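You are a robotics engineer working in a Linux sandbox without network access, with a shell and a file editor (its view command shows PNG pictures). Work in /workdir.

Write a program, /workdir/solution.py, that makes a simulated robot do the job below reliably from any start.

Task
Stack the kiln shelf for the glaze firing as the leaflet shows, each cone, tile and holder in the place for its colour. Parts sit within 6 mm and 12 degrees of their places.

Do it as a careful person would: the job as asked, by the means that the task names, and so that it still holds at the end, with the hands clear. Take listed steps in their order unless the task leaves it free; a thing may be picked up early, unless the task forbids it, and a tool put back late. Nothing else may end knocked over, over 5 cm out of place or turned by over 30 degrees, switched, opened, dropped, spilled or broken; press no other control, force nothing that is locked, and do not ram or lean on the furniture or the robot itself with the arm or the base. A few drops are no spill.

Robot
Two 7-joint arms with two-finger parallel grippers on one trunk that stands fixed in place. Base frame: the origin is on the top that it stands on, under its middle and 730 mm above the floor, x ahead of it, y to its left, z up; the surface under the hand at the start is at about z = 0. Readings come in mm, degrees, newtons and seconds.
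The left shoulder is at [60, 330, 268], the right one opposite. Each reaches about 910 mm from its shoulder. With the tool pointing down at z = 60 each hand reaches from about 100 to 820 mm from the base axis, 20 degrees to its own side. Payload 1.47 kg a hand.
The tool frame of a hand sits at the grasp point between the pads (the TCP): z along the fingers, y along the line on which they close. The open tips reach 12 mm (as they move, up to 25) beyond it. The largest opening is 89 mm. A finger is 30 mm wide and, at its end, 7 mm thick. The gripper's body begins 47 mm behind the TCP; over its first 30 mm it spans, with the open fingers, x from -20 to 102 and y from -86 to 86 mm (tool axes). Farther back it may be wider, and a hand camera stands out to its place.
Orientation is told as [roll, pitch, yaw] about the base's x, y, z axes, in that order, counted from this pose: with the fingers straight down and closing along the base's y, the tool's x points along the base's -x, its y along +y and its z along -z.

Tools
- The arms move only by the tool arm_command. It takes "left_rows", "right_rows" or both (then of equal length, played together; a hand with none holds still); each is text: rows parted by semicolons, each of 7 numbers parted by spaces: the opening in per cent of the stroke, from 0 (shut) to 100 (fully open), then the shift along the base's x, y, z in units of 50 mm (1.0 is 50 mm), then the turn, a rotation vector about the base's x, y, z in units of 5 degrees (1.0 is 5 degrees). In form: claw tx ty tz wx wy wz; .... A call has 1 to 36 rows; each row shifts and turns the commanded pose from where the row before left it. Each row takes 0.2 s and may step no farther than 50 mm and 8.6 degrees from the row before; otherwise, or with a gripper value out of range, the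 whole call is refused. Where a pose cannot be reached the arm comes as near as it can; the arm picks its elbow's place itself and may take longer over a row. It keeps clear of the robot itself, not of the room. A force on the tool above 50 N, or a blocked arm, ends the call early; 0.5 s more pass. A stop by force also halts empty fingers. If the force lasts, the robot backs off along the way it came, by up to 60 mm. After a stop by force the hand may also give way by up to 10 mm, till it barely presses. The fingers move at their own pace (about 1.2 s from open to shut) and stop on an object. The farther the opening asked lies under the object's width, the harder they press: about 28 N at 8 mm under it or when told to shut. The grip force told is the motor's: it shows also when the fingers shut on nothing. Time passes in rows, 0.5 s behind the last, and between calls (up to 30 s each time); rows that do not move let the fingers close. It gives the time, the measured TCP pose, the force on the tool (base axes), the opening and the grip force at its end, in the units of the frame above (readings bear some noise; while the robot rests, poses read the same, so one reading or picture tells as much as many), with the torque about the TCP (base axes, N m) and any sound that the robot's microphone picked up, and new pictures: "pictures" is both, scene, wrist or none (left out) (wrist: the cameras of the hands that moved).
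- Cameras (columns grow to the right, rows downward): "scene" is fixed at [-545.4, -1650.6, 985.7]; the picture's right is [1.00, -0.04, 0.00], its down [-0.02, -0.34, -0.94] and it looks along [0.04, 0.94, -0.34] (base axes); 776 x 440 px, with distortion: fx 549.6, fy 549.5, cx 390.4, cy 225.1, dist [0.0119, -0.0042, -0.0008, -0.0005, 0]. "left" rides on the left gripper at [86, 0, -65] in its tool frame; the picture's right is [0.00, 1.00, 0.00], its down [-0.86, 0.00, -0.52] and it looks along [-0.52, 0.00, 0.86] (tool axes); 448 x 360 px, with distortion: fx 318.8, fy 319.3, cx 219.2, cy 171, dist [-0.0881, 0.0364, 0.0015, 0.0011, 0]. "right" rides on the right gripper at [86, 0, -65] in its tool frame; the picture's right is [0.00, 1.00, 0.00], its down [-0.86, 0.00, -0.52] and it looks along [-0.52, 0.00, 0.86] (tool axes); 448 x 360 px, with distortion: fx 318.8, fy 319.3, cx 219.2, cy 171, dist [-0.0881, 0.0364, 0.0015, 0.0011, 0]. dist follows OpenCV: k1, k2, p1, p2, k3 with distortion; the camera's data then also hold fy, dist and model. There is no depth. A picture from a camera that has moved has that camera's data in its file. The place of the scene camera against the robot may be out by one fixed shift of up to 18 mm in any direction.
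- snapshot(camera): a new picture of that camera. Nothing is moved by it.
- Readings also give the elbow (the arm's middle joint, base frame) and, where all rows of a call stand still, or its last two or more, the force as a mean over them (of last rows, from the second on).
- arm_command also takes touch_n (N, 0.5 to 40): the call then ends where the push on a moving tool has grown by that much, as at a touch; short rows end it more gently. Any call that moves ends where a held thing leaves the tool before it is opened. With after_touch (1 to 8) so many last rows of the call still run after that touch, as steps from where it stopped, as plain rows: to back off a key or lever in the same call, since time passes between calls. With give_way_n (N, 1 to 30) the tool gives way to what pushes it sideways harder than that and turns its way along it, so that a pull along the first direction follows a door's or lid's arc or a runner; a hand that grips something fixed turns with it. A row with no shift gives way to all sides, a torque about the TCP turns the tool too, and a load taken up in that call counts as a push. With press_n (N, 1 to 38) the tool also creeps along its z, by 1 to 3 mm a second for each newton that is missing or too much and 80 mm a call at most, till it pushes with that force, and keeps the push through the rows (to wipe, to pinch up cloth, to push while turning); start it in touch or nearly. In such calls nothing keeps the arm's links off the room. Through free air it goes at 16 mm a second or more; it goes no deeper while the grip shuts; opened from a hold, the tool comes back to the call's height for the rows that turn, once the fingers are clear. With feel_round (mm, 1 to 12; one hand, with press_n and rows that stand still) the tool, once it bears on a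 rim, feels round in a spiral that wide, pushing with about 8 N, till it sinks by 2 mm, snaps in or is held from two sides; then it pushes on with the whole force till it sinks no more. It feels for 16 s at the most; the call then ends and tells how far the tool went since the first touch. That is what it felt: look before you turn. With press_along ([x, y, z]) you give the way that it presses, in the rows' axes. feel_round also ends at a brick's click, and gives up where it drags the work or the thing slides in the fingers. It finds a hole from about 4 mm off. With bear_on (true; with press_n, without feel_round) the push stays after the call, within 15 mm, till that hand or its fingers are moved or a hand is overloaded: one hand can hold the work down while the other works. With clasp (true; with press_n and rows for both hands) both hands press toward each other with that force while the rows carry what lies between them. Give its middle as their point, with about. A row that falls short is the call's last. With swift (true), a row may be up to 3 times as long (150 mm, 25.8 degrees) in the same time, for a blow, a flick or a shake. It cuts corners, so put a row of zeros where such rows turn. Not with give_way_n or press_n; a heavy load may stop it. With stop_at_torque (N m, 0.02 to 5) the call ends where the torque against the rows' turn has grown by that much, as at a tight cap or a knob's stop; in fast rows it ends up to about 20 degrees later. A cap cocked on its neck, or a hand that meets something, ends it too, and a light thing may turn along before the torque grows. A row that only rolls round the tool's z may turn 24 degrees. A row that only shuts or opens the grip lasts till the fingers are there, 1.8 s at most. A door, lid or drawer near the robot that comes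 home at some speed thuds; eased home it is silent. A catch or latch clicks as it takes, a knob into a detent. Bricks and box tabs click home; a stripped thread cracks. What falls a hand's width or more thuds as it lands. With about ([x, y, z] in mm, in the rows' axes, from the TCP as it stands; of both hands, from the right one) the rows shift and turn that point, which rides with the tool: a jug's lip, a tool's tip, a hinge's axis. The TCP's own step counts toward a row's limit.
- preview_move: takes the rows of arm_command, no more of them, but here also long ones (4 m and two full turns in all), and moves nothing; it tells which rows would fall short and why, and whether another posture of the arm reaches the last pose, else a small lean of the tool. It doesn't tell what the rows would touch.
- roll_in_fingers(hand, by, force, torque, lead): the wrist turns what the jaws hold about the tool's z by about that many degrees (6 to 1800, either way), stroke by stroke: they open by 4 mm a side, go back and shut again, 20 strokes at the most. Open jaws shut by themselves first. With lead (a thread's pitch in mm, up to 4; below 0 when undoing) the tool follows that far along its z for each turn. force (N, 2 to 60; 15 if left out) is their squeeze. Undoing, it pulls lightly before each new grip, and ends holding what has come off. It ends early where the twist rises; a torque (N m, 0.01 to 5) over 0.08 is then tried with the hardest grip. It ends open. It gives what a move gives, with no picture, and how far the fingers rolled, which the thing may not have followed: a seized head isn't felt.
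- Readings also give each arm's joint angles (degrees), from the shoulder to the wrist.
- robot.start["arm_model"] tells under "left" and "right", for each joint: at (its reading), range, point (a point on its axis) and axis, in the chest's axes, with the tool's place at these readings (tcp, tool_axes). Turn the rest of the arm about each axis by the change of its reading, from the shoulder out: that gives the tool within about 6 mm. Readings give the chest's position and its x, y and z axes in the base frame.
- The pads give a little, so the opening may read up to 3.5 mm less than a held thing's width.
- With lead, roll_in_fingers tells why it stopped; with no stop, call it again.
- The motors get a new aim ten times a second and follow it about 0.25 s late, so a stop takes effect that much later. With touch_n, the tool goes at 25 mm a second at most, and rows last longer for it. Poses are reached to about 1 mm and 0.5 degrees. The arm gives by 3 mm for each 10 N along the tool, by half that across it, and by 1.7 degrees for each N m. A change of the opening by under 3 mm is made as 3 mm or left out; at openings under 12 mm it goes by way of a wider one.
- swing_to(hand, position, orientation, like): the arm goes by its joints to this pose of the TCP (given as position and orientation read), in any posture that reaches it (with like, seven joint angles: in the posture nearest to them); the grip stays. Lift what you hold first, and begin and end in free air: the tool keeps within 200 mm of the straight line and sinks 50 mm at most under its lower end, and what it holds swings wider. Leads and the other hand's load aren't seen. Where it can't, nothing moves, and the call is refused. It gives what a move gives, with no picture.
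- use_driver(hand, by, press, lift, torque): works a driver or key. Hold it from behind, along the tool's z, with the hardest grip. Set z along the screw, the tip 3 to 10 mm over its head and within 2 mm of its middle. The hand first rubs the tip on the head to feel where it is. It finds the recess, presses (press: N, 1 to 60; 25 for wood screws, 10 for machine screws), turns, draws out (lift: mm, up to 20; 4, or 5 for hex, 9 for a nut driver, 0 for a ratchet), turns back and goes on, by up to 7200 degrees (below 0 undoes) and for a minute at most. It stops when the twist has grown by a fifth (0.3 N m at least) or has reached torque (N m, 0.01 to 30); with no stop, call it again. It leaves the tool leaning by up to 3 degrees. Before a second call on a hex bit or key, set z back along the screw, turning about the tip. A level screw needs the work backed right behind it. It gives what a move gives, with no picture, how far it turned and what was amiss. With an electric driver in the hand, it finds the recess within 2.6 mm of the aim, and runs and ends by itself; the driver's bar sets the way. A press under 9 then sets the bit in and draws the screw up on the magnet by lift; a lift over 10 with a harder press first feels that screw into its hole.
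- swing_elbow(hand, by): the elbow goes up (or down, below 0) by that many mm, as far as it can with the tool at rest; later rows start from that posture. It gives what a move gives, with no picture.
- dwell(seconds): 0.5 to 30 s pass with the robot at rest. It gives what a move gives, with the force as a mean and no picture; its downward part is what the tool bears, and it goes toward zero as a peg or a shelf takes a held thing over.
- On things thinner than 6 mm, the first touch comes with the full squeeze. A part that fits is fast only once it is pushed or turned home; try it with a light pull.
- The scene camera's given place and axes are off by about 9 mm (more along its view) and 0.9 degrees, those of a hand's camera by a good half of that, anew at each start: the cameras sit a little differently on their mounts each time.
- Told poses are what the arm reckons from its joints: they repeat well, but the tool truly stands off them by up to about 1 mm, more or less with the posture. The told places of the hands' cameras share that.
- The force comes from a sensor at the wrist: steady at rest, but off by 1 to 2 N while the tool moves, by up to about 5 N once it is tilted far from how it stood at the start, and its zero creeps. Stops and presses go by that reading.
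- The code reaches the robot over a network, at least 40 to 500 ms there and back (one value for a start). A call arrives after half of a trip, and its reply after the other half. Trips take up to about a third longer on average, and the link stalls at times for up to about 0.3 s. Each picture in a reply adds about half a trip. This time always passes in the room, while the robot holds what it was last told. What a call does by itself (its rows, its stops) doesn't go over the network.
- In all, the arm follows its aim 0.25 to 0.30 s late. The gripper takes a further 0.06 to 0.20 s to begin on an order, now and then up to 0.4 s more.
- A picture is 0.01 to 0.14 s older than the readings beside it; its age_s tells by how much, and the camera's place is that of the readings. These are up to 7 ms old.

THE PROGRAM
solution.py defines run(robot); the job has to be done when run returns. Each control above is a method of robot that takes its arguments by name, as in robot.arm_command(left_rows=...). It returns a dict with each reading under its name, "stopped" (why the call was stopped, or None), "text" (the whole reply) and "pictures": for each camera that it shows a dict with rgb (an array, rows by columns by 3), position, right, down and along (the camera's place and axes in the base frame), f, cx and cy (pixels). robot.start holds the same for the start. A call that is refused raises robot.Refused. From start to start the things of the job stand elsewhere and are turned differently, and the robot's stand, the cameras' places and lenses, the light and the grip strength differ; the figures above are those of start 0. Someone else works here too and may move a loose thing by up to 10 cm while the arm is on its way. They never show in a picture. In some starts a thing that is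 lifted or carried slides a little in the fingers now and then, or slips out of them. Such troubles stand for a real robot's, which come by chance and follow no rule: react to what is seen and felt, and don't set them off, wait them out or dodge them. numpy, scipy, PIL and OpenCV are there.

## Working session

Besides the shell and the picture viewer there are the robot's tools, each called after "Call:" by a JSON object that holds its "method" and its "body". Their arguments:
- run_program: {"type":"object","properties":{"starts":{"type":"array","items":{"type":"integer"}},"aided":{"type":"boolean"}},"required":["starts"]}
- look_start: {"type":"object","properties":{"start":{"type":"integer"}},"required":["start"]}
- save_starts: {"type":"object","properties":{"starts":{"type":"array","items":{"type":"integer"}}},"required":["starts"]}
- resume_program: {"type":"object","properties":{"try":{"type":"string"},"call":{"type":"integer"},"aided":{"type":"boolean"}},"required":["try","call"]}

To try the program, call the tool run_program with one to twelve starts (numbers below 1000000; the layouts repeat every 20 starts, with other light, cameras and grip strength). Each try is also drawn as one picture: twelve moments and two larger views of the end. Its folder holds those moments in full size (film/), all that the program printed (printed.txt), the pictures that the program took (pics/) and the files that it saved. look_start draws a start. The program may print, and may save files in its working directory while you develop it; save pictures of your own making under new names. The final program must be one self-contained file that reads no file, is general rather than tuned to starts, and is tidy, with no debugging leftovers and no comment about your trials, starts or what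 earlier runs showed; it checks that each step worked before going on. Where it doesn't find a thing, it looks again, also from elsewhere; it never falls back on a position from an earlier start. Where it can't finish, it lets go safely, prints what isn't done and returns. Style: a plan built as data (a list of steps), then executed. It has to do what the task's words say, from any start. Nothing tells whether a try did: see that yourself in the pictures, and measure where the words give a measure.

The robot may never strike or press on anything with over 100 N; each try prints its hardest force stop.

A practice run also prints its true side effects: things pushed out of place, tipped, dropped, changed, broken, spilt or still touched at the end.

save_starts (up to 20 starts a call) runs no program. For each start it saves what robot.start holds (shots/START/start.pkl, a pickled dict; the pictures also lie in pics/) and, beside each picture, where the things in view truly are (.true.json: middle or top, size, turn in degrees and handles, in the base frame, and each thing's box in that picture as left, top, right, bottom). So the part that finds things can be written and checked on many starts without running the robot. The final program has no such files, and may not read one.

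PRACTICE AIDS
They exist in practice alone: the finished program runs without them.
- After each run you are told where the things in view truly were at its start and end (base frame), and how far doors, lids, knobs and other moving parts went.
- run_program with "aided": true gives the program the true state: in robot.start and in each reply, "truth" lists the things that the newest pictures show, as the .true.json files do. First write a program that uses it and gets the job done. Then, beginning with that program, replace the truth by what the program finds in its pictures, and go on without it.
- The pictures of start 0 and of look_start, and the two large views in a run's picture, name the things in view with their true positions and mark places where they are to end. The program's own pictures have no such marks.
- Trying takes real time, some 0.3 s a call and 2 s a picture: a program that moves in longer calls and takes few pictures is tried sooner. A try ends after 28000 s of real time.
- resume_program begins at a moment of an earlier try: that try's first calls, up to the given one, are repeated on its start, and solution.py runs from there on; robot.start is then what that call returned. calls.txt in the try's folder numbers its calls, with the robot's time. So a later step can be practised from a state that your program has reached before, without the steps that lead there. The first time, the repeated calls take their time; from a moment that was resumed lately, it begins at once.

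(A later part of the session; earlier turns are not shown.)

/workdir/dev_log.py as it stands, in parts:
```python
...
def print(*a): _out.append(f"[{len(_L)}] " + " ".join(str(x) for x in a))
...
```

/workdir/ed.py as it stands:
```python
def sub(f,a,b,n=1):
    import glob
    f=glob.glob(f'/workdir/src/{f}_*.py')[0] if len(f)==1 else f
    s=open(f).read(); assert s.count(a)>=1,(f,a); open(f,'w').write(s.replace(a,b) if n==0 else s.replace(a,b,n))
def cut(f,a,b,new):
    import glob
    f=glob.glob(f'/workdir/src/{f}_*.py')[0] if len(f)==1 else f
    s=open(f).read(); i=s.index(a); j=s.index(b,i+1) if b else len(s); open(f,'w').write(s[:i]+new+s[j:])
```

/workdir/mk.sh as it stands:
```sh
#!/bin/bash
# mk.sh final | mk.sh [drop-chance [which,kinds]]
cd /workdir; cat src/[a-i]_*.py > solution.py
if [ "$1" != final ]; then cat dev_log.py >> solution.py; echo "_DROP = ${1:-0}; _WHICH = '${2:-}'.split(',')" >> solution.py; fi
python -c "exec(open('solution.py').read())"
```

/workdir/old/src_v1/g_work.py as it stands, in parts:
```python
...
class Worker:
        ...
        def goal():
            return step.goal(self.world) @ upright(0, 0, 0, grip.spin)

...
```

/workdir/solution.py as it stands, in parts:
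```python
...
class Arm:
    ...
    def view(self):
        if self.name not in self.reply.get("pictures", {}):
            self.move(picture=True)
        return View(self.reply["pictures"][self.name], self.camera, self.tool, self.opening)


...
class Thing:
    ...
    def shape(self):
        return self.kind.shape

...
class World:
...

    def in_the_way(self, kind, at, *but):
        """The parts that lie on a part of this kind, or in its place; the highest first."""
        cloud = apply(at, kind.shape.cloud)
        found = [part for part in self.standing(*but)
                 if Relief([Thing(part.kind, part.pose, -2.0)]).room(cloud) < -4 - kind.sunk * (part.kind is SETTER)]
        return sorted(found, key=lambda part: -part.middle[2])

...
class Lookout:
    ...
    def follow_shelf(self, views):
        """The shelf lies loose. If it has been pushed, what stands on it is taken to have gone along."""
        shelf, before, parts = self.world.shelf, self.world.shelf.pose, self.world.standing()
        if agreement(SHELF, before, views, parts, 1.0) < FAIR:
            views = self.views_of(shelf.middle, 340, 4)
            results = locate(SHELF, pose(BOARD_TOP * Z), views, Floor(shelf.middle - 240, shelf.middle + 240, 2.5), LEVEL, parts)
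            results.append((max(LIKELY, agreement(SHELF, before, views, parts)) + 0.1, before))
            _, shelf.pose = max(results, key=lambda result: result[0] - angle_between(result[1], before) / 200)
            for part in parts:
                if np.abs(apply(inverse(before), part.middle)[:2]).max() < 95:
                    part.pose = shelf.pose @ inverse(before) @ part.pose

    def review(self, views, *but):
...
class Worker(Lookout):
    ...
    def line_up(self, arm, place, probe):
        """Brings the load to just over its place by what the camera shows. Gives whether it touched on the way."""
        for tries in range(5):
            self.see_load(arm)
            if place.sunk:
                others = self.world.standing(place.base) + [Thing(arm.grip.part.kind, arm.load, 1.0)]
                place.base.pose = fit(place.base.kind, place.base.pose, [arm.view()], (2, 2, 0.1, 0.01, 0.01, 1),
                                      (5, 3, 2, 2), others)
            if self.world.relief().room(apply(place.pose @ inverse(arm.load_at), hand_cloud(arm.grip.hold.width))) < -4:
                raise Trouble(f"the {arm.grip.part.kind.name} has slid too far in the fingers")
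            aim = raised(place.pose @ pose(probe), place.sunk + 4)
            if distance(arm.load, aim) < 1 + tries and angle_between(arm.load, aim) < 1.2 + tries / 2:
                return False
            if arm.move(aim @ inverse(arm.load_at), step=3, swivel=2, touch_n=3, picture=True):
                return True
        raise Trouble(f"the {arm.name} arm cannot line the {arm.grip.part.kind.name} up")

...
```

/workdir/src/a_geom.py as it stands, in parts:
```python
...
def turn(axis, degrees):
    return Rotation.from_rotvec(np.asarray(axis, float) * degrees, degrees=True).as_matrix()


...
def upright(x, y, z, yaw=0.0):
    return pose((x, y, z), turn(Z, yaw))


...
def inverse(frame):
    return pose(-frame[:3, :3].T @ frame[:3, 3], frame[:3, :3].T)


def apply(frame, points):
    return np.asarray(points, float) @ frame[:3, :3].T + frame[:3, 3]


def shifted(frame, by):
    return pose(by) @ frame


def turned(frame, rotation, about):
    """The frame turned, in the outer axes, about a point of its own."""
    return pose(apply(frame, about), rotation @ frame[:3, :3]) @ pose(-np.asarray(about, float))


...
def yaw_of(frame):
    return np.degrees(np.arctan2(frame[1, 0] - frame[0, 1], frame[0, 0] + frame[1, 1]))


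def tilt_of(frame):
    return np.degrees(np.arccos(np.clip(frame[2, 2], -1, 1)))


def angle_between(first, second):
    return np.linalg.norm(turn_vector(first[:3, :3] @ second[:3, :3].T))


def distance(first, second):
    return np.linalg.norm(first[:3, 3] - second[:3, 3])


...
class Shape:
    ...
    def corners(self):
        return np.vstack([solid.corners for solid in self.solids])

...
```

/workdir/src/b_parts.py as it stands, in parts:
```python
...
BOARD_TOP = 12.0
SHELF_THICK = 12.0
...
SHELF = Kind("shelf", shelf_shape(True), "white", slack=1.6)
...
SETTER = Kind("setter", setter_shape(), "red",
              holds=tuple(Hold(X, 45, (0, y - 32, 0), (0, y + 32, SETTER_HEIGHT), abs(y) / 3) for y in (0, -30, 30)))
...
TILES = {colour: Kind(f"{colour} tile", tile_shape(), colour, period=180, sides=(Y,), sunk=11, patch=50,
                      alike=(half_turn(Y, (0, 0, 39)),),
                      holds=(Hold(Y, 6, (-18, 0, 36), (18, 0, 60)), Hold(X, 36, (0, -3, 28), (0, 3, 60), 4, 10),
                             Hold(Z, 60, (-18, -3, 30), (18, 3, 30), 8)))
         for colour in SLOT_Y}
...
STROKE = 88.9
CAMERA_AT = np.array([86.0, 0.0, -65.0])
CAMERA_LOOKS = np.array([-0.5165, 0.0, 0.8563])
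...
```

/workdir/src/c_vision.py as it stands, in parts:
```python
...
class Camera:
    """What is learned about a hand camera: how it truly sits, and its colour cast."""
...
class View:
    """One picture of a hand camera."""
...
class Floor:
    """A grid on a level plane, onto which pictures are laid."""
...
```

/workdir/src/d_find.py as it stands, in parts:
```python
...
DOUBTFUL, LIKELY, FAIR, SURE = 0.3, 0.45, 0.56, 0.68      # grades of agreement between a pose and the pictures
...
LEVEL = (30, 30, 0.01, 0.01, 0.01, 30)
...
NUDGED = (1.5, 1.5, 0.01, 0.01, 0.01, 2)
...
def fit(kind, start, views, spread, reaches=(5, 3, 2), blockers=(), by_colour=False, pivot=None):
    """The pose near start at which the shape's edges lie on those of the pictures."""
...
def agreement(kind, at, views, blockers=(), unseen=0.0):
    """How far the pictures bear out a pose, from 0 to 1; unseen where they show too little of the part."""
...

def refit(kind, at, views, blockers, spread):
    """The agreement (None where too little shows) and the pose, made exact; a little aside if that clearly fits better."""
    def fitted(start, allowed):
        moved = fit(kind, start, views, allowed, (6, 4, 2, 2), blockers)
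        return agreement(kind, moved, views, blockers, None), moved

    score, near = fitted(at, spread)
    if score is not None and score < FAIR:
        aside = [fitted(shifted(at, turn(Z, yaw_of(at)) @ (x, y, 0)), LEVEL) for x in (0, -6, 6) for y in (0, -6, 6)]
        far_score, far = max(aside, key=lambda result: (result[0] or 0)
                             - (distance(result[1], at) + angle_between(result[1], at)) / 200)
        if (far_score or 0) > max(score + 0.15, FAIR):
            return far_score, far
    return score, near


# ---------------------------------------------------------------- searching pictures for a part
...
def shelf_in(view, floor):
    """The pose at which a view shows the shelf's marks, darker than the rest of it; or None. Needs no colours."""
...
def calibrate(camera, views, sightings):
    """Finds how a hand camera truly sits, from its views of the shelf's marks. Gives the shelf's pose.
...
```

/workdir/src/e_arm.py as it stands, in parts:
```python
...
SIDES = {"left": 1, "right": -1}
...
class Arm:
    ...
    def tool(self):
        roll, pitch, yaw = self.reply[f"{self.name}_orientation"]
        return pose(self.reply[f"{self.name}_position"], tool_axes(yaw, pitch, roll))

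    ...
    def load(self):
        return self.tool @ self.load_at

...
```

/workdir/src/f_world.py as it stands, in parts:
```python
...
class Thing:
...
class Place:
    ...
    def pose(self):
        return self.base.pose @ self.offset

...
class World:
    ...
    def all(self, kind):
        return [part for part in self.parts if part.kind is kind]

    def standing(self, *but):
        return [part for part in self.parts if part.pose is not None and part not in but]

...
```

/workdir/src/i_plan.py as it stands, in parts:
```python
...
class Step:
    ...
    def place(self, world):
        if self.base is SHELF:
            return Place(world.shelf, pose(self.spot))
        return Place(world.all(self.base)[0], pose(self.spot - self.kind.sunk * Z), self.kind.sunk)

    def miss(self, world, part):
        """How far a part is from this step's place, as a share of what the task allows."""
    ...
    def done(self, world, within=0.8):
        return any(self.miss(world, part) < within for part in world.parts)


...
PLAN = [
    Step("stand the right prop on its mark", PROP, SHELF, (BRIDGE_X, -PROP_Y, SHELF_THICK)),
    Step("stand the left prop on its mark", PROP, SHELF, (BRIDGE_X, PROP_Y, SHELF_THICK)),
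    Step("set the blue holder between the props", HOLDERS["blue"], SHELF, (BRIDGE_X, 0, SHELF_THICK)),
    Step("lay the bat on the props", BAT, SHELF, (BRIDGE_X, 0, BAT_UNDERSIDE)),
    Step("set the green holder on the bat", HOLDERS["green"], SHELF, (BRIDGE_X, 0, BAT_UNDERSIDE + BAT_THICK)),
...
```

View /workdir/pics/a.png

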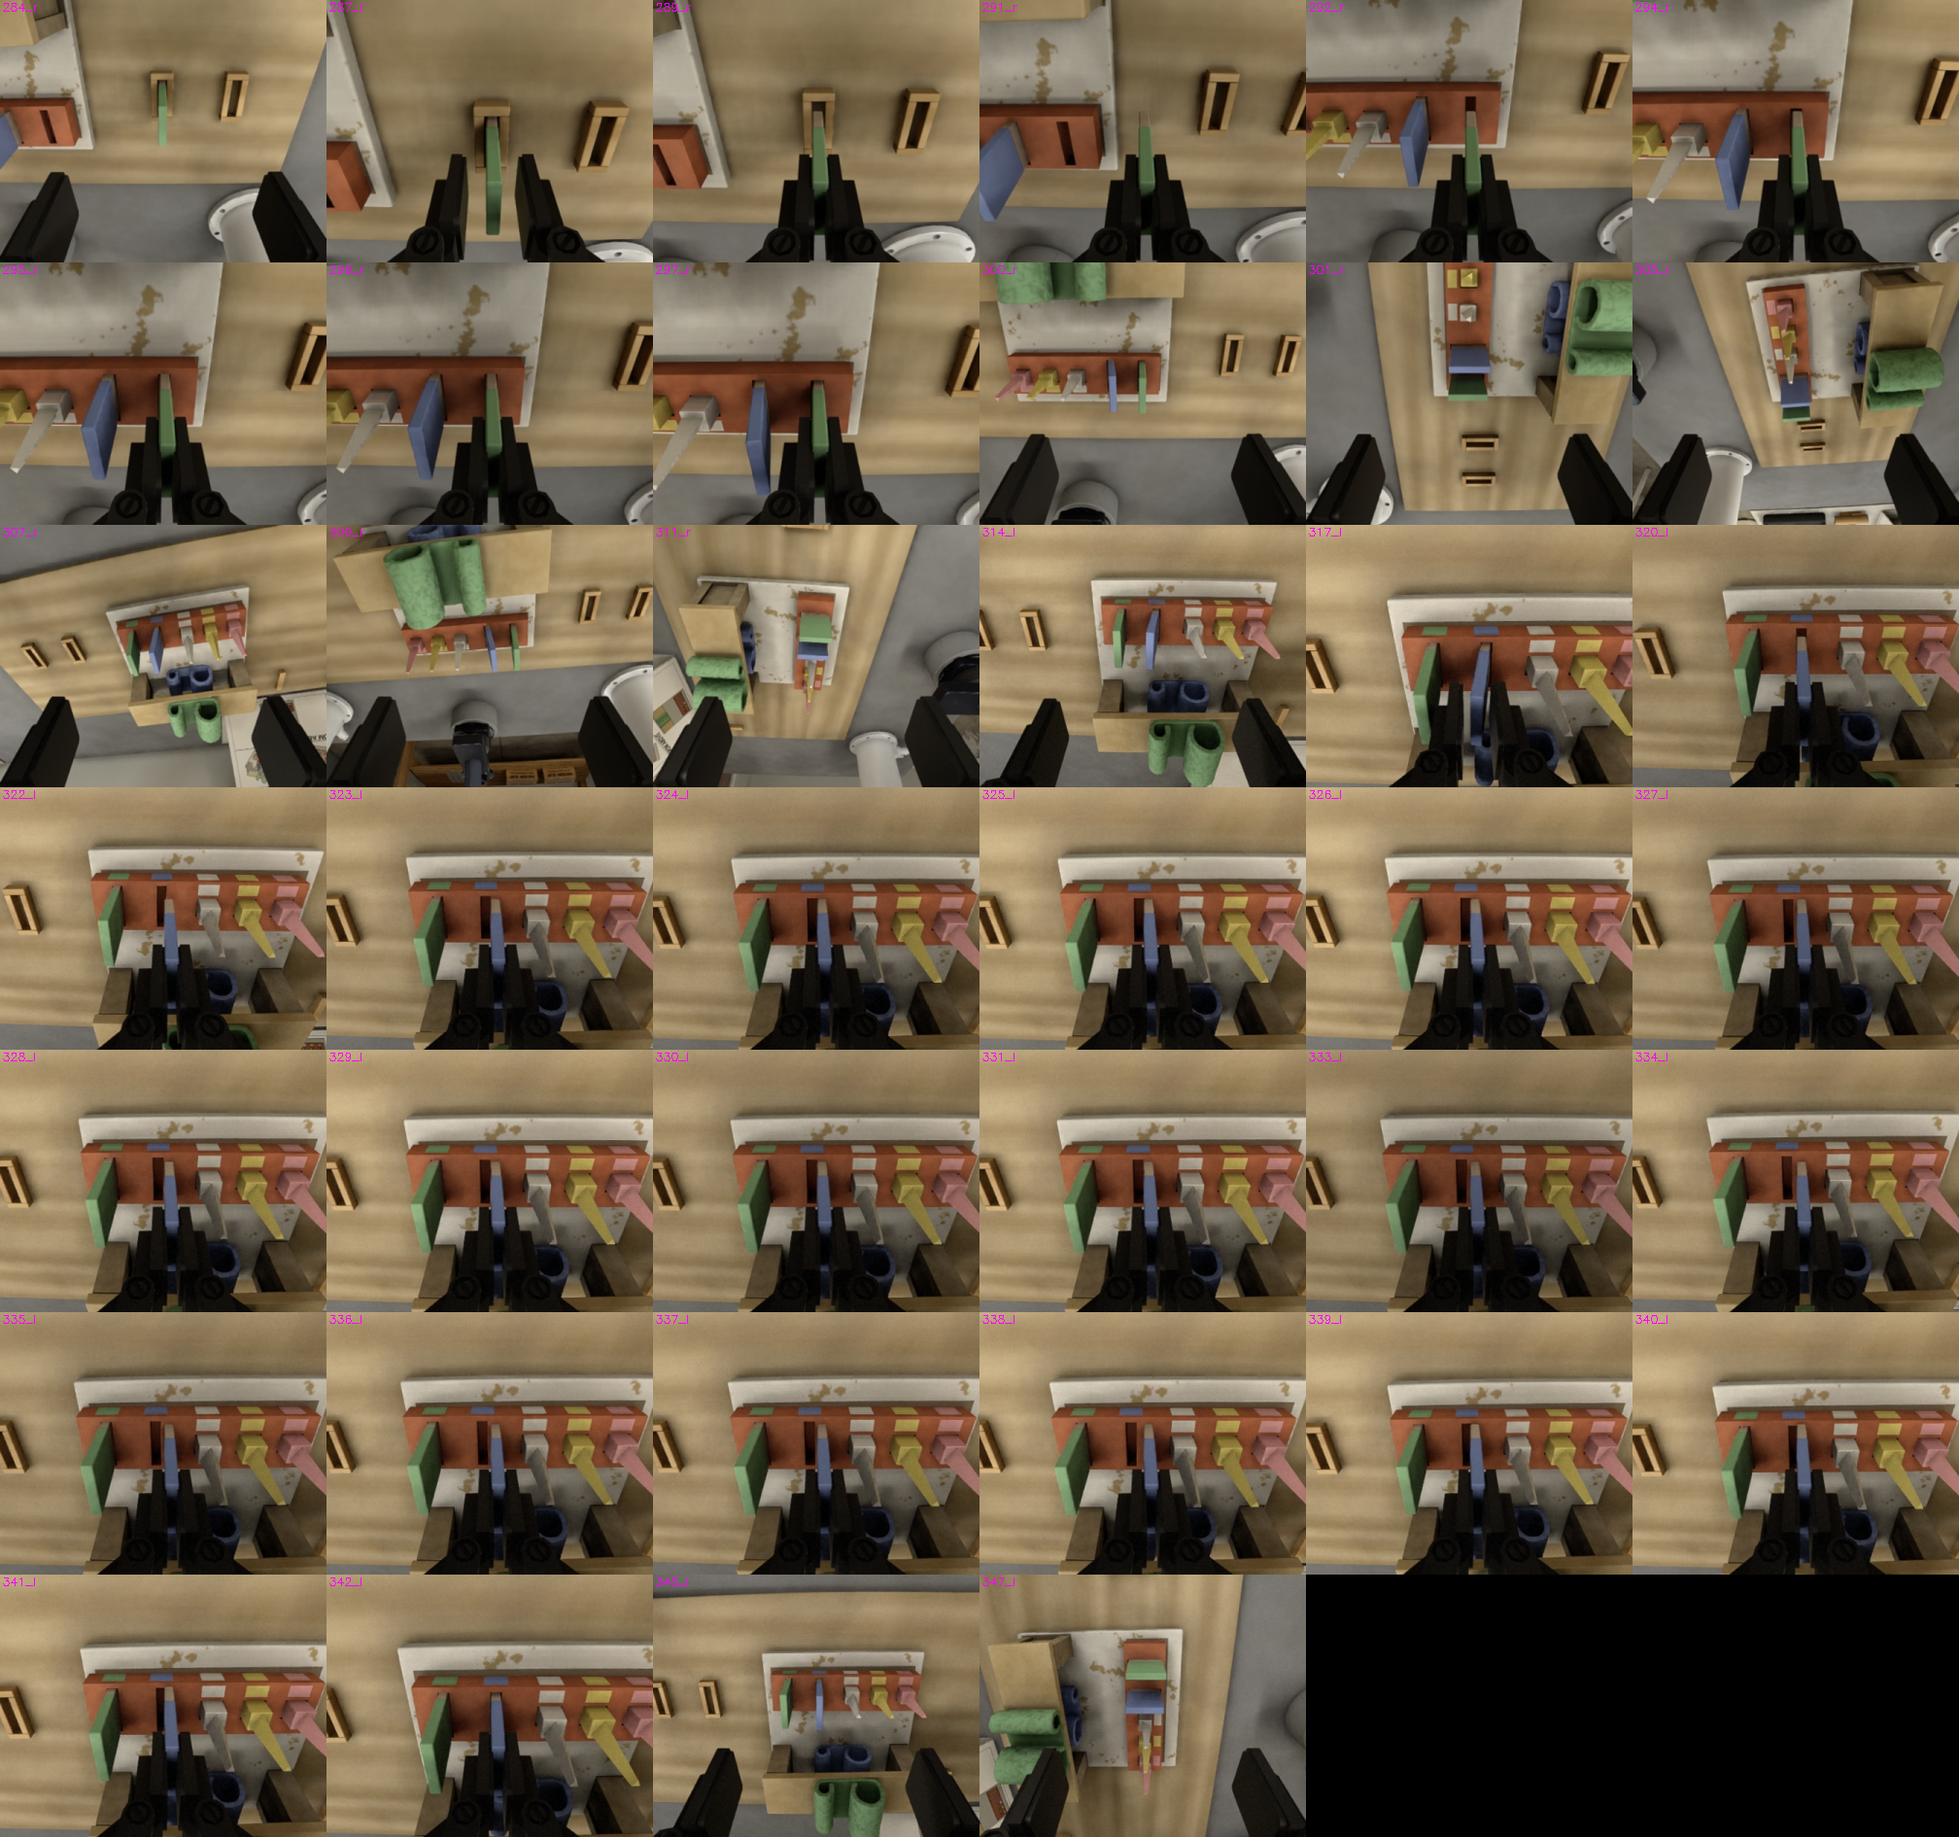

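```bash
cd /workdir && cat > rp.py <<'E'
from rl import *
import json
class Replay:
    mount=pose(CAMERA_AT,np.column_stack([Y,np.cross(CAMERA_LOOKS,Y),CAMERA_LOOKS]))
    def __init__(s,run):
        s.cams={h:Camera() for h in SIDES}
        s.files={int(f.split('/')[-1][:3]):f for f in sorted(glob.glob(f'runs/{run}/pics/*.png')) if '/000_' not in f}
        ids=list(s.files)
        rough=shelf_in(s.V(ids[0]),Floor((100,-450),(650,450),3.0)); middle=np.r_[rough[:2,3],BOARD_TOP+SHELF_THICK]
        shelves=[]
        for h,fs in (('left',ids[1:8]),('right',ids[8:15])):
            own=[s.V(f) for f in fs]
            g=[(v,shelf_in(v,Floor(middle-140,middle+140,2.5))) for v in own[:4]]
            shelves.append(calibrate(s.cams[h],own,[x for x in g if x[1] is not None]))
        x,y=np.mean([a[:2,3] for a in shelves],axis=0)
        s.w=World(upright(x,y,BOARD_TOP,np.mean([yaw_of(a) for a in shelves])),[])
    def V(s,i,opening=STROKE):
        f=s.files[i]; h=f.split('_')[-1][:-4]
        p=json.load(open(f[:-4]+'.json')); p['rgb']=np.asarray(Image.open(f).convert('RGB'))
        fr=pose(p['position'],np.column_stack([p['right'],p['down'],p['along']]))
        v=View(p,s.cams[h],fr@inverse(s.mount),opening); v.i=i; return v
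    def stack(s,n=11):
        free=list(s.w.parts); s.done=[]
        for st in PLAN[:n]:
            part=next(p for p in free if p.kind is st.kind); free.remove(part); part.pose=st.place(s.w).pose; s.done.append((st,part))
E
cat > t_r2.py <<'E'
from rp import *
R=Replay('032_start4008'); R.stack(); w=R.w; goal={p:p.pose for _,p in R.done}
for ids in ((279,280),(300,301),(305,307,309,311)):
    views=[R.V(i) for i in ids]; print(ids,'shelf',round(agreement(SHELF,w.shelf.pose,views,w.standing(),1.0),2))
    for p in w.standing():
        old=agreement(p.kind,p.pose,views,w.standing(p),None)
        score,at=refit(p.kind,p.pose,views,w.standing(p),NUDGED)
        if score is not None:
            print('  ',p.kind.name,'old',old and round(old,2),'new',round(score,2),(at-goal[p])[:2,3].round(1),round(yaw_of(at),1))
            if score>=DOUBTFUL: p.pose=at
    print('  ',' '.join(f"{p.kind.name}:{st.miss(w,p):.2f}" for st,p in R.done))
for i in (300,314,317,320,322,323,324,325,326,327,328,329,330,331,332,333,334,335,336,337,338,339,340,341,342): print(i,R.V(i).tool[:3,3].round(1),end='; ')
E
python t_r2.py; grep -n "SLOT_Y\|SOCKET_Y" src/b_parts.py
```

```text
(279, 280) shelf 0.84
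   blue holder old 0.59 new 0.85 [0.8 0.9] -0.3
   green holder old 0.56 new 0.76 [0.3 0.9] 0.4
   setter old 0.58 new 0.8 [0.4 0.7] 0.5
   bat old 0.54 new 0.77 [-0.2 -0.3] 0.8
   blue tile old 0.02 new 0.72 [1.4 1.4] 0.4
   green tile old 0.0 new 0.0 [0.3 0.4] 0.2
   pink cone old 0.71 new 0.83 [-0.4  0.5] 0.7
   yellow cone old 0.36 new 0.79 [0.4 1.2] -0.2
   white cone old 0.4 new 0.79 [-0.1  1.4] -0.6
   prop:0.00 prop:0.00 blue holder:0.20 bat:0.17 green holder:0.16 setter:0.14 yellow cone:0.11 pink cone:0.05 white cone:0.14 blue tile:0.17 green tile:0.18
(300, 301) shelf 0.82
   blue holder old 0.82 new 0.84 [0.9 0.6] -0.2
   green holder old 0.71 new 0.7 [0.2 0.9] 0.3
   setter old 0.27 new 0.81 [2.  0.4] -0.0
   bat old 0.74 new 0.83 [-0.1  0. ] 0.6
   blue tile old 0.04 new 0.64 [ 2.7 -6.7] 0.1
   green tile old 0.49 new 0.78 [1.2 0.2] 0.1
   pink cone old 0.26 new 0.84 [1.7 0.9] 0.6
   yellow cone old 0.41 new 0.83 [2.3 1.4] 0.4
   white cone old 0.52 new 0.73 [1.6 1.3] -0.3
   prop:0.00 prop:0.00 blue holder:0.18 bat:0.10 green holder:0.16 setter:0.34 yellow cone:0.16 pink cone:0.11 white cone:0.16 blue tile:1.19 green tile:0.11
(305, 307, 309, 311) shelf 0.78
   blue holder old 0.79 new 0.8 [0.4 0.5] -0.2
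   green holder old 0.79 new 0.79 [-0.1  1. ] 0.2
   setter old 0.68 new 0.72 [1.8 0.9] -0.1
   bat old 0.7 new 0.78 [-0.4 -0.3] 0.7
   prop old 0.56 new 0.83 [-0.9  0.2] -0.1
   prop old 0.33 new 0.61 [ 0.4 -2. ] -0.2
   blue tile old 0.59 new 0.62 [ 2.4 -6.7] 0.2
   green tile old 0.86 new 0.87 [1.2 0.3] -0.2
   pink cone old 0.8 new 0.81 [1.7 0.8] 0.5
   yellow cone old 0.75 new 0.77 [2.2 1.5] 0.1
   white cone old 0.78 new 0.8 [1.5 1.5] 0.1
   prop:0.16 prop:0.34 blue holder:0.11 bat:0.17 green holder:0.17 setter:0.33 yellow cone:0.12 pink cone:0.06 white cone:0.12 blue tile:1.27 green tile:0.11
300 [266.6 -86.8 207.1]; 314 [239.  -60.8 183.7]; 317 [249.4 -59.   98.6]; 320 [249.4 -59.6 118.8]; 322 [249.  -54.3 130. ]; 323 [248.8 -52.5 113.7]; 324 [249.1 -53.  109.9]; 325 [249.2 -53.  109.9]; 326 [249.4 -52.3 109.7]; 327 [248.4 -50.2 109.6]; 328 [249.4 -51.8 113.8]; 329 [249.8 -52.3 109.8]; 330 [249.7 -52.5 109.9]; 331 [250.2 -52.3 109.4]; 12:SOCKET_Y = {"pink": 68.0, "yellow": 37.0, "white": 6.0}
13:SLOT_Y = {"blue": -30.0, "green": -64.0}
48:    for y in SOCKET_Y.values():
50:    for y in SLOT_Y.values():
186:         for colour in SOCKET_Y}
191:         for colour in SLOT_Y}Traceback (most recent call last):
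  File "/workdir/t_r2.py", line 12, in <module>
    for i in (300,314,317,320,322,323,324,325,326,327,328,329,330,331,332,333,334,335,336,337,338,339,340,341,342): print(i,R.V(i).tool[:3,3].round(1),end='; ')
                                                                                                                            ~~~^^^
  File "/workdir/rp.py", line 18, in V
    f=s.files[i]; h=f.split('_')[-1][:-4]
      ~~~~~~~^^^
KeyError: 332
```

```bash
cd /workdir && cat src/b_parts.py
```

```text
# ---------------------------------------------------------------- the parts
# Each part's origin is under its middle, and its axes are the shelf's when it stands in its place.

BOARD_TOP = 12.0
SHELF_THICK = 12.0
PROP_HEIGHT = 55.0
BAT_THICK = 10.0
SETTER_HEIGHT = 18.0
BRIDGE_X, PROP_Y, SETTER_X = 60.0, 80.0, -55.0
SOCKET_Y = {"pink": 68.0, "yellow": 37.0, "white": 6.0}
SLOT_Y = {"blue": -30.0, "green": -64.0}


def shelf_shape(with_edges):
    shape = Shape(6.0)
    if with_edges:
        shape.box(190, 190, 0, SHELF_THICK)
    else:
        shape.solids.append(block((-95, 95), (-95, 95), (0, SHELF_THICK)))
    for mark in (rectangle(SETTER_X, 0, 47, 172), rectangle(BRIDGE_X, PROP_Y, 58, 26), rectangle(BRIDGE_X, -PROP_Y, 58, 26)):
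        shape.mark(at_height(mark, SHELF_THICK + 0.2))
    shape.skin = at_height(np.array(list(itertools.product((-87, -20, 0, 20), range(-60, 61, 10)))), SHELF_THICK)
    shape.skin_normals = np.tile(Z, (len(shape.skin), 1))
    return shape


def prop_shape():
    shape = Shape(3.0)
    half = np.array([(27.8, -12), (27.8, 12), (16, 12), (16, 8), (-16, 8), (-16, 12)])
    outline = np.vstack([half, -half])
    shape.prism(at_height(outline, 0), at_height(outline, PROP_HEIGHT))
    for xs, ys in (((16, 27.8), (-12, 12)), ((-27.8, -16), (-12, 12)), ((-27, 27), (-8, 8))):
        shape.solids.append(block(xs, ys, (0, PROP_HEIGHT)))
    return shape


def bat_shape():
    shape = Shape(5.0)
    shape.box(57.5, 189.5, 0, BAT_THICK)
    return shape


def setter_shape():
    shape = Shape(3.0)
    shape.box(45, 170, 0, SETTER_HEIGHT)
    for y in SOCKET_Y.values():
        shape.mark(at_height(rectangle(0, y, 16.6, 16.6), SETTER_HEIGHT))
    for y in SLOT_Y.values():
        shape.mark(at_height(rectangle(0, y, 37.6, 7.6), SETTER_HEIGHT))
    return shape


def holder_shape():
    shape = Shape(4.0)
    big = [(27.4, 0), (32.3, 2.6), (35.4, 8), (36.8, 15), (36.8, 22), (35.1, 29), (31.6, 35.2), (26.1, 39.4),
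           (19.4, 40.7), (12.1, 39.2), (6.6, 34.3), (3.1, 27.6), (1.6, 20), (2.4, 13), (4.4, 4.5)]
    small = [(-15.6, 4.5), (-15.3, 14), (-16.7, 20.9), (-20.8, 25.2), (-26.6, 26.8), (-32.5, 24.5),
             (-35.9, 19.7), (-36.9, 14), (-35.6, 7.7), (-31.8, 2.8), (-25.6, 0)]
    slab = [(27.4, 0), (27.4, 4.5), (-25.6, 4.5), (-25.6, 0)]
    big_hole = [(29, 6), (31.9, 15), (31.4, 23), (28.4, 31), (23.4, 35), (18.9, 35.8), (13.4, 34), (8.4, 28), (6.4, 20), (8, 11)]
    small_hole = [(-20.6, 8), (-20.6, 15), (-22.6, 20), (-25.6, 22), (-29.6, 20), (-31.9, 14), (-30.6, 8)]

    def end(profile, x):
        return np.column_stack([np.full(len(profile), float(x)), profile])

    shape.prism(end(big + small, -29.5), end(big + small, 29.5), rounded=True)
    for profile in (big, small, slab):
        shape.solids.append(Solid(np.vstack([end(profile, -29.5), end(profile, 29.5)])))
    for hole, side in itertools.product((big_hole, small_hole), (-1, 1)):
        shape.mark(end(hole, 29.5 * side), X * side)
    return shape


def cone_shape():
    shape = Shape(1.8)
    shape.box(15, 15, 0, 23.5)
    triangle = np.array([(-1, 0), (0.5, -0.866), (0.5, 0.866)])
    foot, tip = at_height(7 * triangle, 23.5), at_height(2.3 * triangle, 66)
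    shape.prism(foot, tip, with_foot=False)
    shape.solids.append(Solid(np.vstack([foot, tip])))
    return shape


def tile_shape():
    shape = Shape(2.0)
    glazed, bare = rectangle(0, 0, 36.3, 6.4), rectangle(0, 0, 36, 6)[::-1]
    shape.prism(at_height(glazed, 18), at_height(glazed, 60))
    shape.prism(at_height(bare, 18), at_height(bare, 0), bare=True, with_foot=False)
    shape.solids.append(block((-18, 18), (-3, 3), (0, 60)))
    return shape


@dataclass(eq=False)
class Hold:
    """Two opposite faces that the jaws can take a part by, in its own axes."""
    across: np.ndarray
    width: float
    low: tuple                  # low and high span what the pads may cover, midway between the faces
    high: tuple
    cost: float = 0.0
    least_area: float = 60.0


@dataclass(eq=False)
class Kind:
    """What a sort of part looks like, how it can lie, and how it is taken."""
    name: str
    shape: Shape
    colour: str
    holds: tuple = ()
    period: float = 360.0       # the turn about its upright after which it is the same again
    sides: tuple = ()           # which of its directions may point up once it has fallen over
    alike: tuple = ()           # moves in its own axes after which it looks much the same
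    sunk: float = 0.0           # how deep it stands in its socket or slot
    patch: float = 0.0          # standing, it is sought as a patch of colour narrower than this; if 0, by its edges
    slack: float = 1.0          # pixels by which its true edges may stray from the shape's

    @property
    def vivid(self):
        return self.colour in ("blue", "green", "pink", "yellow", "red")

    def shaded(self):
        """The same without its colour, which is lost in the shade between the fingers."""
        return replace(self, colour="")

    def middle(self):
        corners = self.shape.corners
        return (corners.min(axis=0) + corners.max(axis=0)) / 2

    def radius(self):
        return np.linalg.norm(self.shape.corners - self.middle, axis=1).max()

    def on_floor(self, rotation):
        at = pose(rotation=rotation) @ pose(-self.middle)
        return raised(at, -self.span(at)[0])

    def rests(self):
        """Its poses on a level floor with its middle over the origin, the standing one first."""
        return [self.on_floor(Rotation.align_vectors([Z], [up])[0].as_matrix()) for up in (Z, *self.sides)]

    def leanings(self):
        """Such poses in which it leans on something."""
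        steps = (1, 2, 3) if self.period == 180 or len(self.alike) == 3 else (1, -1, 2, -2, 3, -3)
        return [self.on_floor(turn(axis, step * min(23, 2000 / np.ptp(self.shape.corners @ np.cross(axis, Z)))))
                for step in steps for axis in (X, Y)]

    def span(self, at):
        """Its lowest and highest height at a pose."""
        heights = apply(at, self.shape.corners)[:, 2]
        return heights.min(), heights.max()

    def levelled(self, at):
        """The pose turned so that the part lies flat on the side that is most nearly down."""
        up = max((*self.sides, *np.eye(3), *-np.eye(3)), key=lambda side: at[2, :3] @ side)
        return turned(at, Rotation.align_vectors([Z], [at[:3, :3] @ up])[0].as_matrix(), self.middle)


def half_turn(axis, about):
    return turned(pose(), turn(axis, 180), about)


SHELF = Kind("shelf", shelf_shape(True), "white", slack=1.6)
SHELF_MARKS = Kind("shelf", shelf_shape(False), "")
PROP = Kind("prop", prop_shape(), "grey", period=180, sides=(Y, X), alike=(half_turn(X, (0, 0, PROP_HEIGHT / 2)),),
            holds=(Hold(X, 56, (0, -12, 22), (0, 12, 55)),
                   Hold(Y, 24, (16, 0, 22), (28, 0, 55), 2), Hold(Y, 24, (-28, 0, 22), (-16, 0, 55), 2),
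                   Hold(Z, 55, (-28, -8, 27.5), (28, 8, 27.5), 4)))
BAT = Kind("bat", bat_shape(), "tan", period=180,
           holds=tuple(Hold(X, 58, (0, y - 32, 0), (0, y + 32, BAT_THICK), abs(y) / 3) for y in (0, -30, 30)))
SETTER = Kind("setter", setter_shape(), "red",
              holds=tuple(Hold(X, 45, (0, y - 32, 0), (0, y + 32, SETTER_HEIGHT), abs(y) / 3) for y in (0, -30, 30)))
HOLDERS = {colour: Kind(f"{colour} holder", holder_shape(), colour, sides=(X, -X, (0, 0.305, -0.952)), patch=130, slack=1.6,
                        holds=(Hold(X, 60, (0, -10, 0), (0, 20, 30)), Hold(Y, 73, (-30, 0, 6), (30, 0, 22), 8, 150)))
           for colour in ("blue", "green")}
CONES = {colour: Kind(f"{colour} cone", cone_shape(), colour, sides=(X,), sunk=9, patch=36,
                      alike=tuple(upright(0, 0, 0, yaw) for yaw in (90, 180, 270)),
                      holds=(Hold(X, 15, (0, -7.5, 0), (0, 7.5, 23.5)), Hold(Y, 15, (-7.5, 0, 0), (7.5, 0, 23.5), 1),
                             Hold(Z, 66, (-4, -4, 33), (4, 4, 33), 12, 64)))
         for colour in SOCKET_Y}
TILES = {colour: Kind(f"{colour} tile", tile_shape(), colour, period=180, sides=(Y,), sunk=11, patch=50,
                      alike=(half_turn(Y, (0, 0, 39)),),
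                      holds=(Hold(Y, 6, (-18, 0, 36), (18, 0, 60)), Hold(X, 36, (0, -3, 28), (0, 3, 60), 4, 10),
                             Hold(Z, 60, (-18, -3, 30), (18, 3, 30), 8)))
         for colour in SLOT_Y}


# ---------------------------------------------------------------- the gripper (tool axes)

STROKE = 88.9
CAMERA_AT = np.array([86.0, 0.0, -65.0])
CAMERA_LOOKS = np.array([-0.5165, 0.0, 0.8563])
LINK = 55.0
PAD_WIDE, PAD_LONG, PALM = 30.0, 36.0, -45.0


def tip_reach(opening):
    """How far the finger tips stand beyond the TCP: they ride on a linkage."""
    return np.sqrt(LINK ** 2 - (opening / 2 - 9) ** 2) - 29.9


def extruded(profile, xs, side=1):
    return Solid([(x, side * y, z) for y, z in profile for x in xs])


def finger_solids(opening, grow=0.0):
    pad, tip = opening / 2, tip_reach(opening)
    knuckle = np.arcsin((pad - 9) / LINK) + np.radians(26.5)
    blade = [(pad, tip + grow), (pad + 7 + grow, tip + grow), (pad + 13 + grow, tip - 12),
             (pad + 26, tip - 42), (pad, tip - 42)]
    links = [(pad, tip - 42), (pad + 26, tip - 42), (pad + 35, tip - 58), (pad, tip - 58), (20, -76), (42, -96),
             (35 + 54 * np.sin(knuckle), -91 + 54 * np.cos(knuckle))]
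    return [extruded(profile, (-wide - grow, wide + grow), side)
            for side in (-1, 1) for profile, wide in ((blade, PAD_WIDE / 2), (links, 17))]


def thinned(points, step):
    return points[np.unique(np.round(points / step), axis=0, return_index=True)[1]]


HAND_BODY = thinned(cloud_of([
    Solid([(x * sx, y * sy, z) for x, y, z in ((26, 50, PALM), (39, 52, -150), (48, 52, -165), (48, 52, -205))
           for sx in (-1, 1) for sy in (-1, 1)]),
    block((-65, 65), (-65, 65), (-205, -290)),
    block((73, 112), (-14, 14), (-62, -98)),
    block((-56, -30), (-17, 17), (-82, -120)),
    Solid([(x, y, z) for x, z in ((35, -112), (35, -128), (80, -84), (80, -100)) for y in (-6, 6)])]), 5)


@functools.lru_cache(maxsize=None)
def hand_cloud(opening):
    """Points all over the fingers, the gripper, its camera and the wrist."""
    return np.vstack([thinned(cloud_of(finger_solids(opening)), 2), HAND_BODY])
```

```bash
cd /workdir && cat > t_r3.py <<'E'
from rp import *
R=Replay('032_start4008'); R.stack(); w=R.w; goal={p:p.pose for _,p in R.done}
for p in w.standing():
    if p.kind is SETTER or p.kind.sunk: p.pose=shifted(p.pose,(1.5,.7,0))
tile=w.all(TILES['blue'])[0]; setter=w.all(SETTER)[0]
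for ids in ((279,280),(300,301),(305,307,309,311),(314,),(345,347)):
    views=[R.V(i) for i in ids]; out=[]
    for lean in (0,-8,8):
        start=turned(tile.pose,turn(tile.pose[:3,0],lean),(0,0,5))
        m=fit(tile.kind,start,views,(3,3,.5,3,1,3) if lean else NUDGED,(6,4,2,2),w.standing(tile))
        out.append(f"{lean}: {agreement(tile.kind,m,views,w.standing(tile)):.2f} mid {(apply(m-goal[tile],tile.kind.middle)).round(1)} tilt {tilt_of(m):.1f}")
    print(ids,' | '.join(out))
at=setter.pose
for i in (322,323,324,325,326,327,328,329,330,331,333,334,335,336,337,338,339,340,341,342):
    v=R.V(i,6); load=pose(v.tool[:3,3]-(0,0,56),None)
    others=w.standing(setter,tile)+[Thing(tile.kind,load,1.0)]
    m=fit(SETTER,at,[v],(2,2,.1,.01,.01,1),(5,3,2,2),others)
    s,r=refit(SETTER,at,[v],others,(2,2,.1,.01,.01,1))
    print(i,v.tool[:3,3].round(1),'fit',round(agreement(SETTER,m,[v],others),2),(m-goal[setter])[:2,3].round(1),round(yaw_of(m),1),'refit',s and round(s,2),(r-goal[setter])[:2,3].round(1),round(yaw_of(r),1))
E
python t_r3.py
```

```text
(279, 280) 0: 0.71 mid [ 1.4  1.4 -0. ] tilt 0.0 | -8: 0.30 mid [ 1.   2.3 -0.4] tilt 10.5 | 8: 0.22 mid [ 1.6 -0.4 -0.5] tilt 8.8
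(300, 301) 0: 0.26 mid [ 2.3 -0.7  0. ] tilt 0.0 | -8: 0.05 mid [-0.3  6.5 -0.2] tilt 5.1 | 8: 0.90 mid [ 2.6 -2.8  0.3] tilt 7.6
(305, 307, 309, 311) 0: 0.41 mid [ 2.4 -0.7  0. ] tilt 0.0 | -8: 0.20 mid [ 2.5  2.6 -0.4] tilt 2.5 | 8: 0.88 mid [ 2.5 -2.5  0.2] tilt 8.1
(314,) 0: 0.27 mid [3.  1.1 0. ] tilt 0.0 | -8: 0.03 mid [ 3.1  2.2 -0.2] tilt 2.4 | 8: 0.97 mid [ 3.  -1.  -0.2] tilt 8.1
(345, 347) 0: 0.90 mid [4.3 1.8 0. ] tilt 0.0 | -8: 0.34 mid [ 4.3  3.7 -0.1] tilt 8.6 | 8: 0.51 mid [ 4.7  0.5 -0.5] tilt 9.8
322 [249.  -54.3 130. ] fit 0.38 [2.5 1.7] -0.4 refit 0.7 [ 2.5 -5.4] -0.4
323 [248.8 -52.5 113.7] fit 0.36 [2.5 1.1] -0.4 refit 0.67 [ 2.6 -5.2] -0.4
324 [249.1 -53.  109.9] fit 0.41 [2.7 0.7] -0.4 refit 0.64 [ 2.7 -5.4] -0.4
325 [249.2 -53.  109.9] fit 0.37 [2.7 0.4] -0.5 refit 0.65 [ 2.7 -5.3] -0.4
326 [249.4 -52.3 109.7] fit 0.37 [2.8 0.6] -0.4 refit 0.68 [ 2.8 -5.2] -0.4
327 [248.4 -50.2 109.6] fit 0.56 [2.7 2.1] -0.4 refit 0.56 [2.7 2.1] -0.4
328 [249.4 -51.8 113.8] fit 0.4 [2.6 1.8] -0.4 refit 0.69 [ 2.5 -5.4] -0.4
329 [249.8 -52.3 109.8] fit 0.37 [2.6 0.9] -0.4 refit 0.69 [ 2.6 -5.3] -0.4
330 [249.7 -52.5 109.9] fit 0.45 [2.6 1.2] -0.4 refit 0.72 [ 2.6 -5.4] -0.4
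331 [250.2 -52.3 109.4] fit 0.42 [2.6 2.1] -0.4 refit 0.67 [ 2.6 -5.4] -0.4
333 [250.2 -49.9 109.4] fit 0.55 [2.7 2.2] -0.5 refit 0.54 [2.7 2.2] -0.5
334 [251.2 -49.9 113.6] fit 0.59 [3.  1.9] -0.4 refit 0.59 [3.  1.9] -0.4
335 [250.9 -50.9 109.6] fit 0.61 [2.8 1.8] -0.5 refit 0.6 [2.8 1.8] -0.5
336 [251.1 -51.1 109.5] fit 0.56 [2.8 1.8] -0.4 refit 0.56 [2.9 1.8] -0.4
337 [250.8 -50.7 109.5] fit 0.49 [3.2 2. ] -0.5 refit 0.67 [ 3.1 -5.3] -0.4
338 [250.2 -47.6 109.6] fit 0.52 [3.2 2.4] -0.5 refit 0.67 [ 3.2 -5.1] -0.4
339 [247.7 -54.1 113.2] fit 0.42 [3.1 0.1] -0.5 refit 0.67 [ 3. -5.] -0.5
340 [247.8 -54.6 109.5] fit 0.37 [2.9 0.4] -0.4 refit 0.68 [ 2.9 -5.4] -0.4
341 [247.9 -54.9 109.5] fit 0.39 [2.9 0.3] -0.4 refit 0.68 [ 2.9 -5.5] -0.4
342 [251.6 -52.1  98.3] fit 0.67 [4.3 2.5] -0.4 refit 0.67 [4.3 2.5] -0.4
```

```bash
cd /workdir && python - <<'E'
from ed import *
sub('b','''    patch: float = 0.0 ''','''    tips: tuple = ()            # the angles about its x at which it can stay leaning in its slot
    patch: float = 0.0 ''')
sub('b','''period=180, sides=(Y,), sunk=11, patch=50,''','''period=180, sides=(Y,), sunk=11, tips=(-8, 8), patch=50,''')
cut('c','def refit(',None,'''def refit(kind, at, views, blockers, spread):
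    """The agreement (None where too little shows) and the pose, made exact; aside or leaning if that clearly fits better."""
    def fitted(start, allowed):
        moved = fit(kind, start, views, allowed, (6, 4, 2, 2), blockers)
        return agreement(kind, moved, views, blockers, None), moved

    score, near = fitted(at, spread)
    if score is None:
        return score, near
    others = [fitted(turned(at, turn(at[:3, 0], angle), kind.sunk / 2 * Z), NUDGED) for angle in kind.tips]
    if score < FAIR:
        others += [fitted(shifted(at, turn(Z, yaw_of(at)) @ (x, y, 0)), LEVEL) for x in (0, -6, 6) for y in (0, -6, 6)]
    better = [result for result in others if (result[0] or 0) > max(score + 0.15, FAIR)]
    return max(better, key=lambda result: result[0] - (distance(result[1], at) + angle_between(result[1], at)) / 200,
               default=(score, near))
''')
sub('f','''    def in_the_way(self''','''    def shift(self, base, at):
        """Gives the shelf or the setter a new pose. What stands on it is taken to have gone along."""
        for part in self.standing(base):
            if np.all(np.abs(apply(inverse(base.pose), part.middle))[:2] < base.shape.corners.max(axis=0)[:2]):
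                part.pose = at @ inverse(base.pose) @ part.pose
        base.pose = at

    def in_the_way(self''')
sub('g','''"""The shelf lies loose. If it has been pushed, what stands on it is taken to have gone along."""''','''"""The shelf lies loose: finds it anew if it has been pushed."""''')
sub('g','''            _, shelf.pose = max(results, key=lambda result: result[0] - angle_between(result[1], before) / 200)
            for part in parts:
                if np.abs(apply(inverse(before), part.middle)[:2]).max() < 95:
                    part.pose = shelf.pose @ inverse(before) @ part.pose
''','''            self.world.shift(shelf, max(results, key=lambda result: result[0] - angle_between(result[1], before) / 200)[1])
''')
sub('h','''                place.base.pose = fit(place.base.kind, place.base.pose, [arm.view()], (2, 2, 0.1, 0.01, 0.01, 1),
                                      (5, 3, 2, 2), others)
''','''                _, seen = refit(place.base.kind, place.base.pose, [arm.view()], others, (2, 2, 0.1, 0.01, 0.01, 1))
                self.world.shift(place.base, seen)
''')
E
tail -5 src/c_vision.py; head -5 src/d_find.py; grep -n "^def refit" src/*.py; grep -n "def turned" -A6 src/a_geom.py; ./mk.sh final; awk 'length>130' solution.py; grep -c feel runs/031_*/dev.txt; python t_r2.py 2>&1 | grep "blue tile old"
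```

```text
            if score[cell] <= 0:
                break
            cells.append(cell)
            score[np.linalg.norm(self.xy - self.xy[cell], axis=2) < apart] = 0
        return cells


# ---------------------------------------------------------------- fitting shapes to pictures

DOUBTFUL, LIKELY, FAIR, SURE = 0.3, 0.45, 0.56, 0.68      # grades of agreement between a pose and the pictures
src/d_find.py:135:def refit(kind, at, views, blockers, spread):
61:def turned(frame, rotation, about):
62-    """The frame turned, in the outer axes, about a point of its own."""
63-    return pose(apply(frame, about), rotation @ frame[:3, :3]) @ pose(-np.asarray(about, float))
64-
65-
66-def raised(frame, by):
67-    return shifted(frame, by * Z)
runs/031_start3003/dev.txt:2
runs/031_start3006/dev.txt:2
runs/031_start3008/dev.txt:1
runs/031_start3011/dev.txt:0
runs/031_start3014/dev.txt:0
runs/031_start3015/dev.txt:2
   blue tile old 0.02 new 0.72 [1.4 1.4] 0.4
   blue tile old 0.04 new 0.64 [ 2.7 -6.7] 0.1
   blue tile old 0.59 new 0.62 [ 2.4 -6.7] 0.2Traceback (most recent call last):
  File "<stdin>", line 5, in <module>
  File "/workdir/ed.py", line 8, in cut
    s=open(f).read(); i=s.index(a); j=s.index(b,i+1) if b else len(s); open(f,'w').write(s[:i]+new+s[j:])
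                        ~~~~~~~^^^
ValueError: substring not found
```

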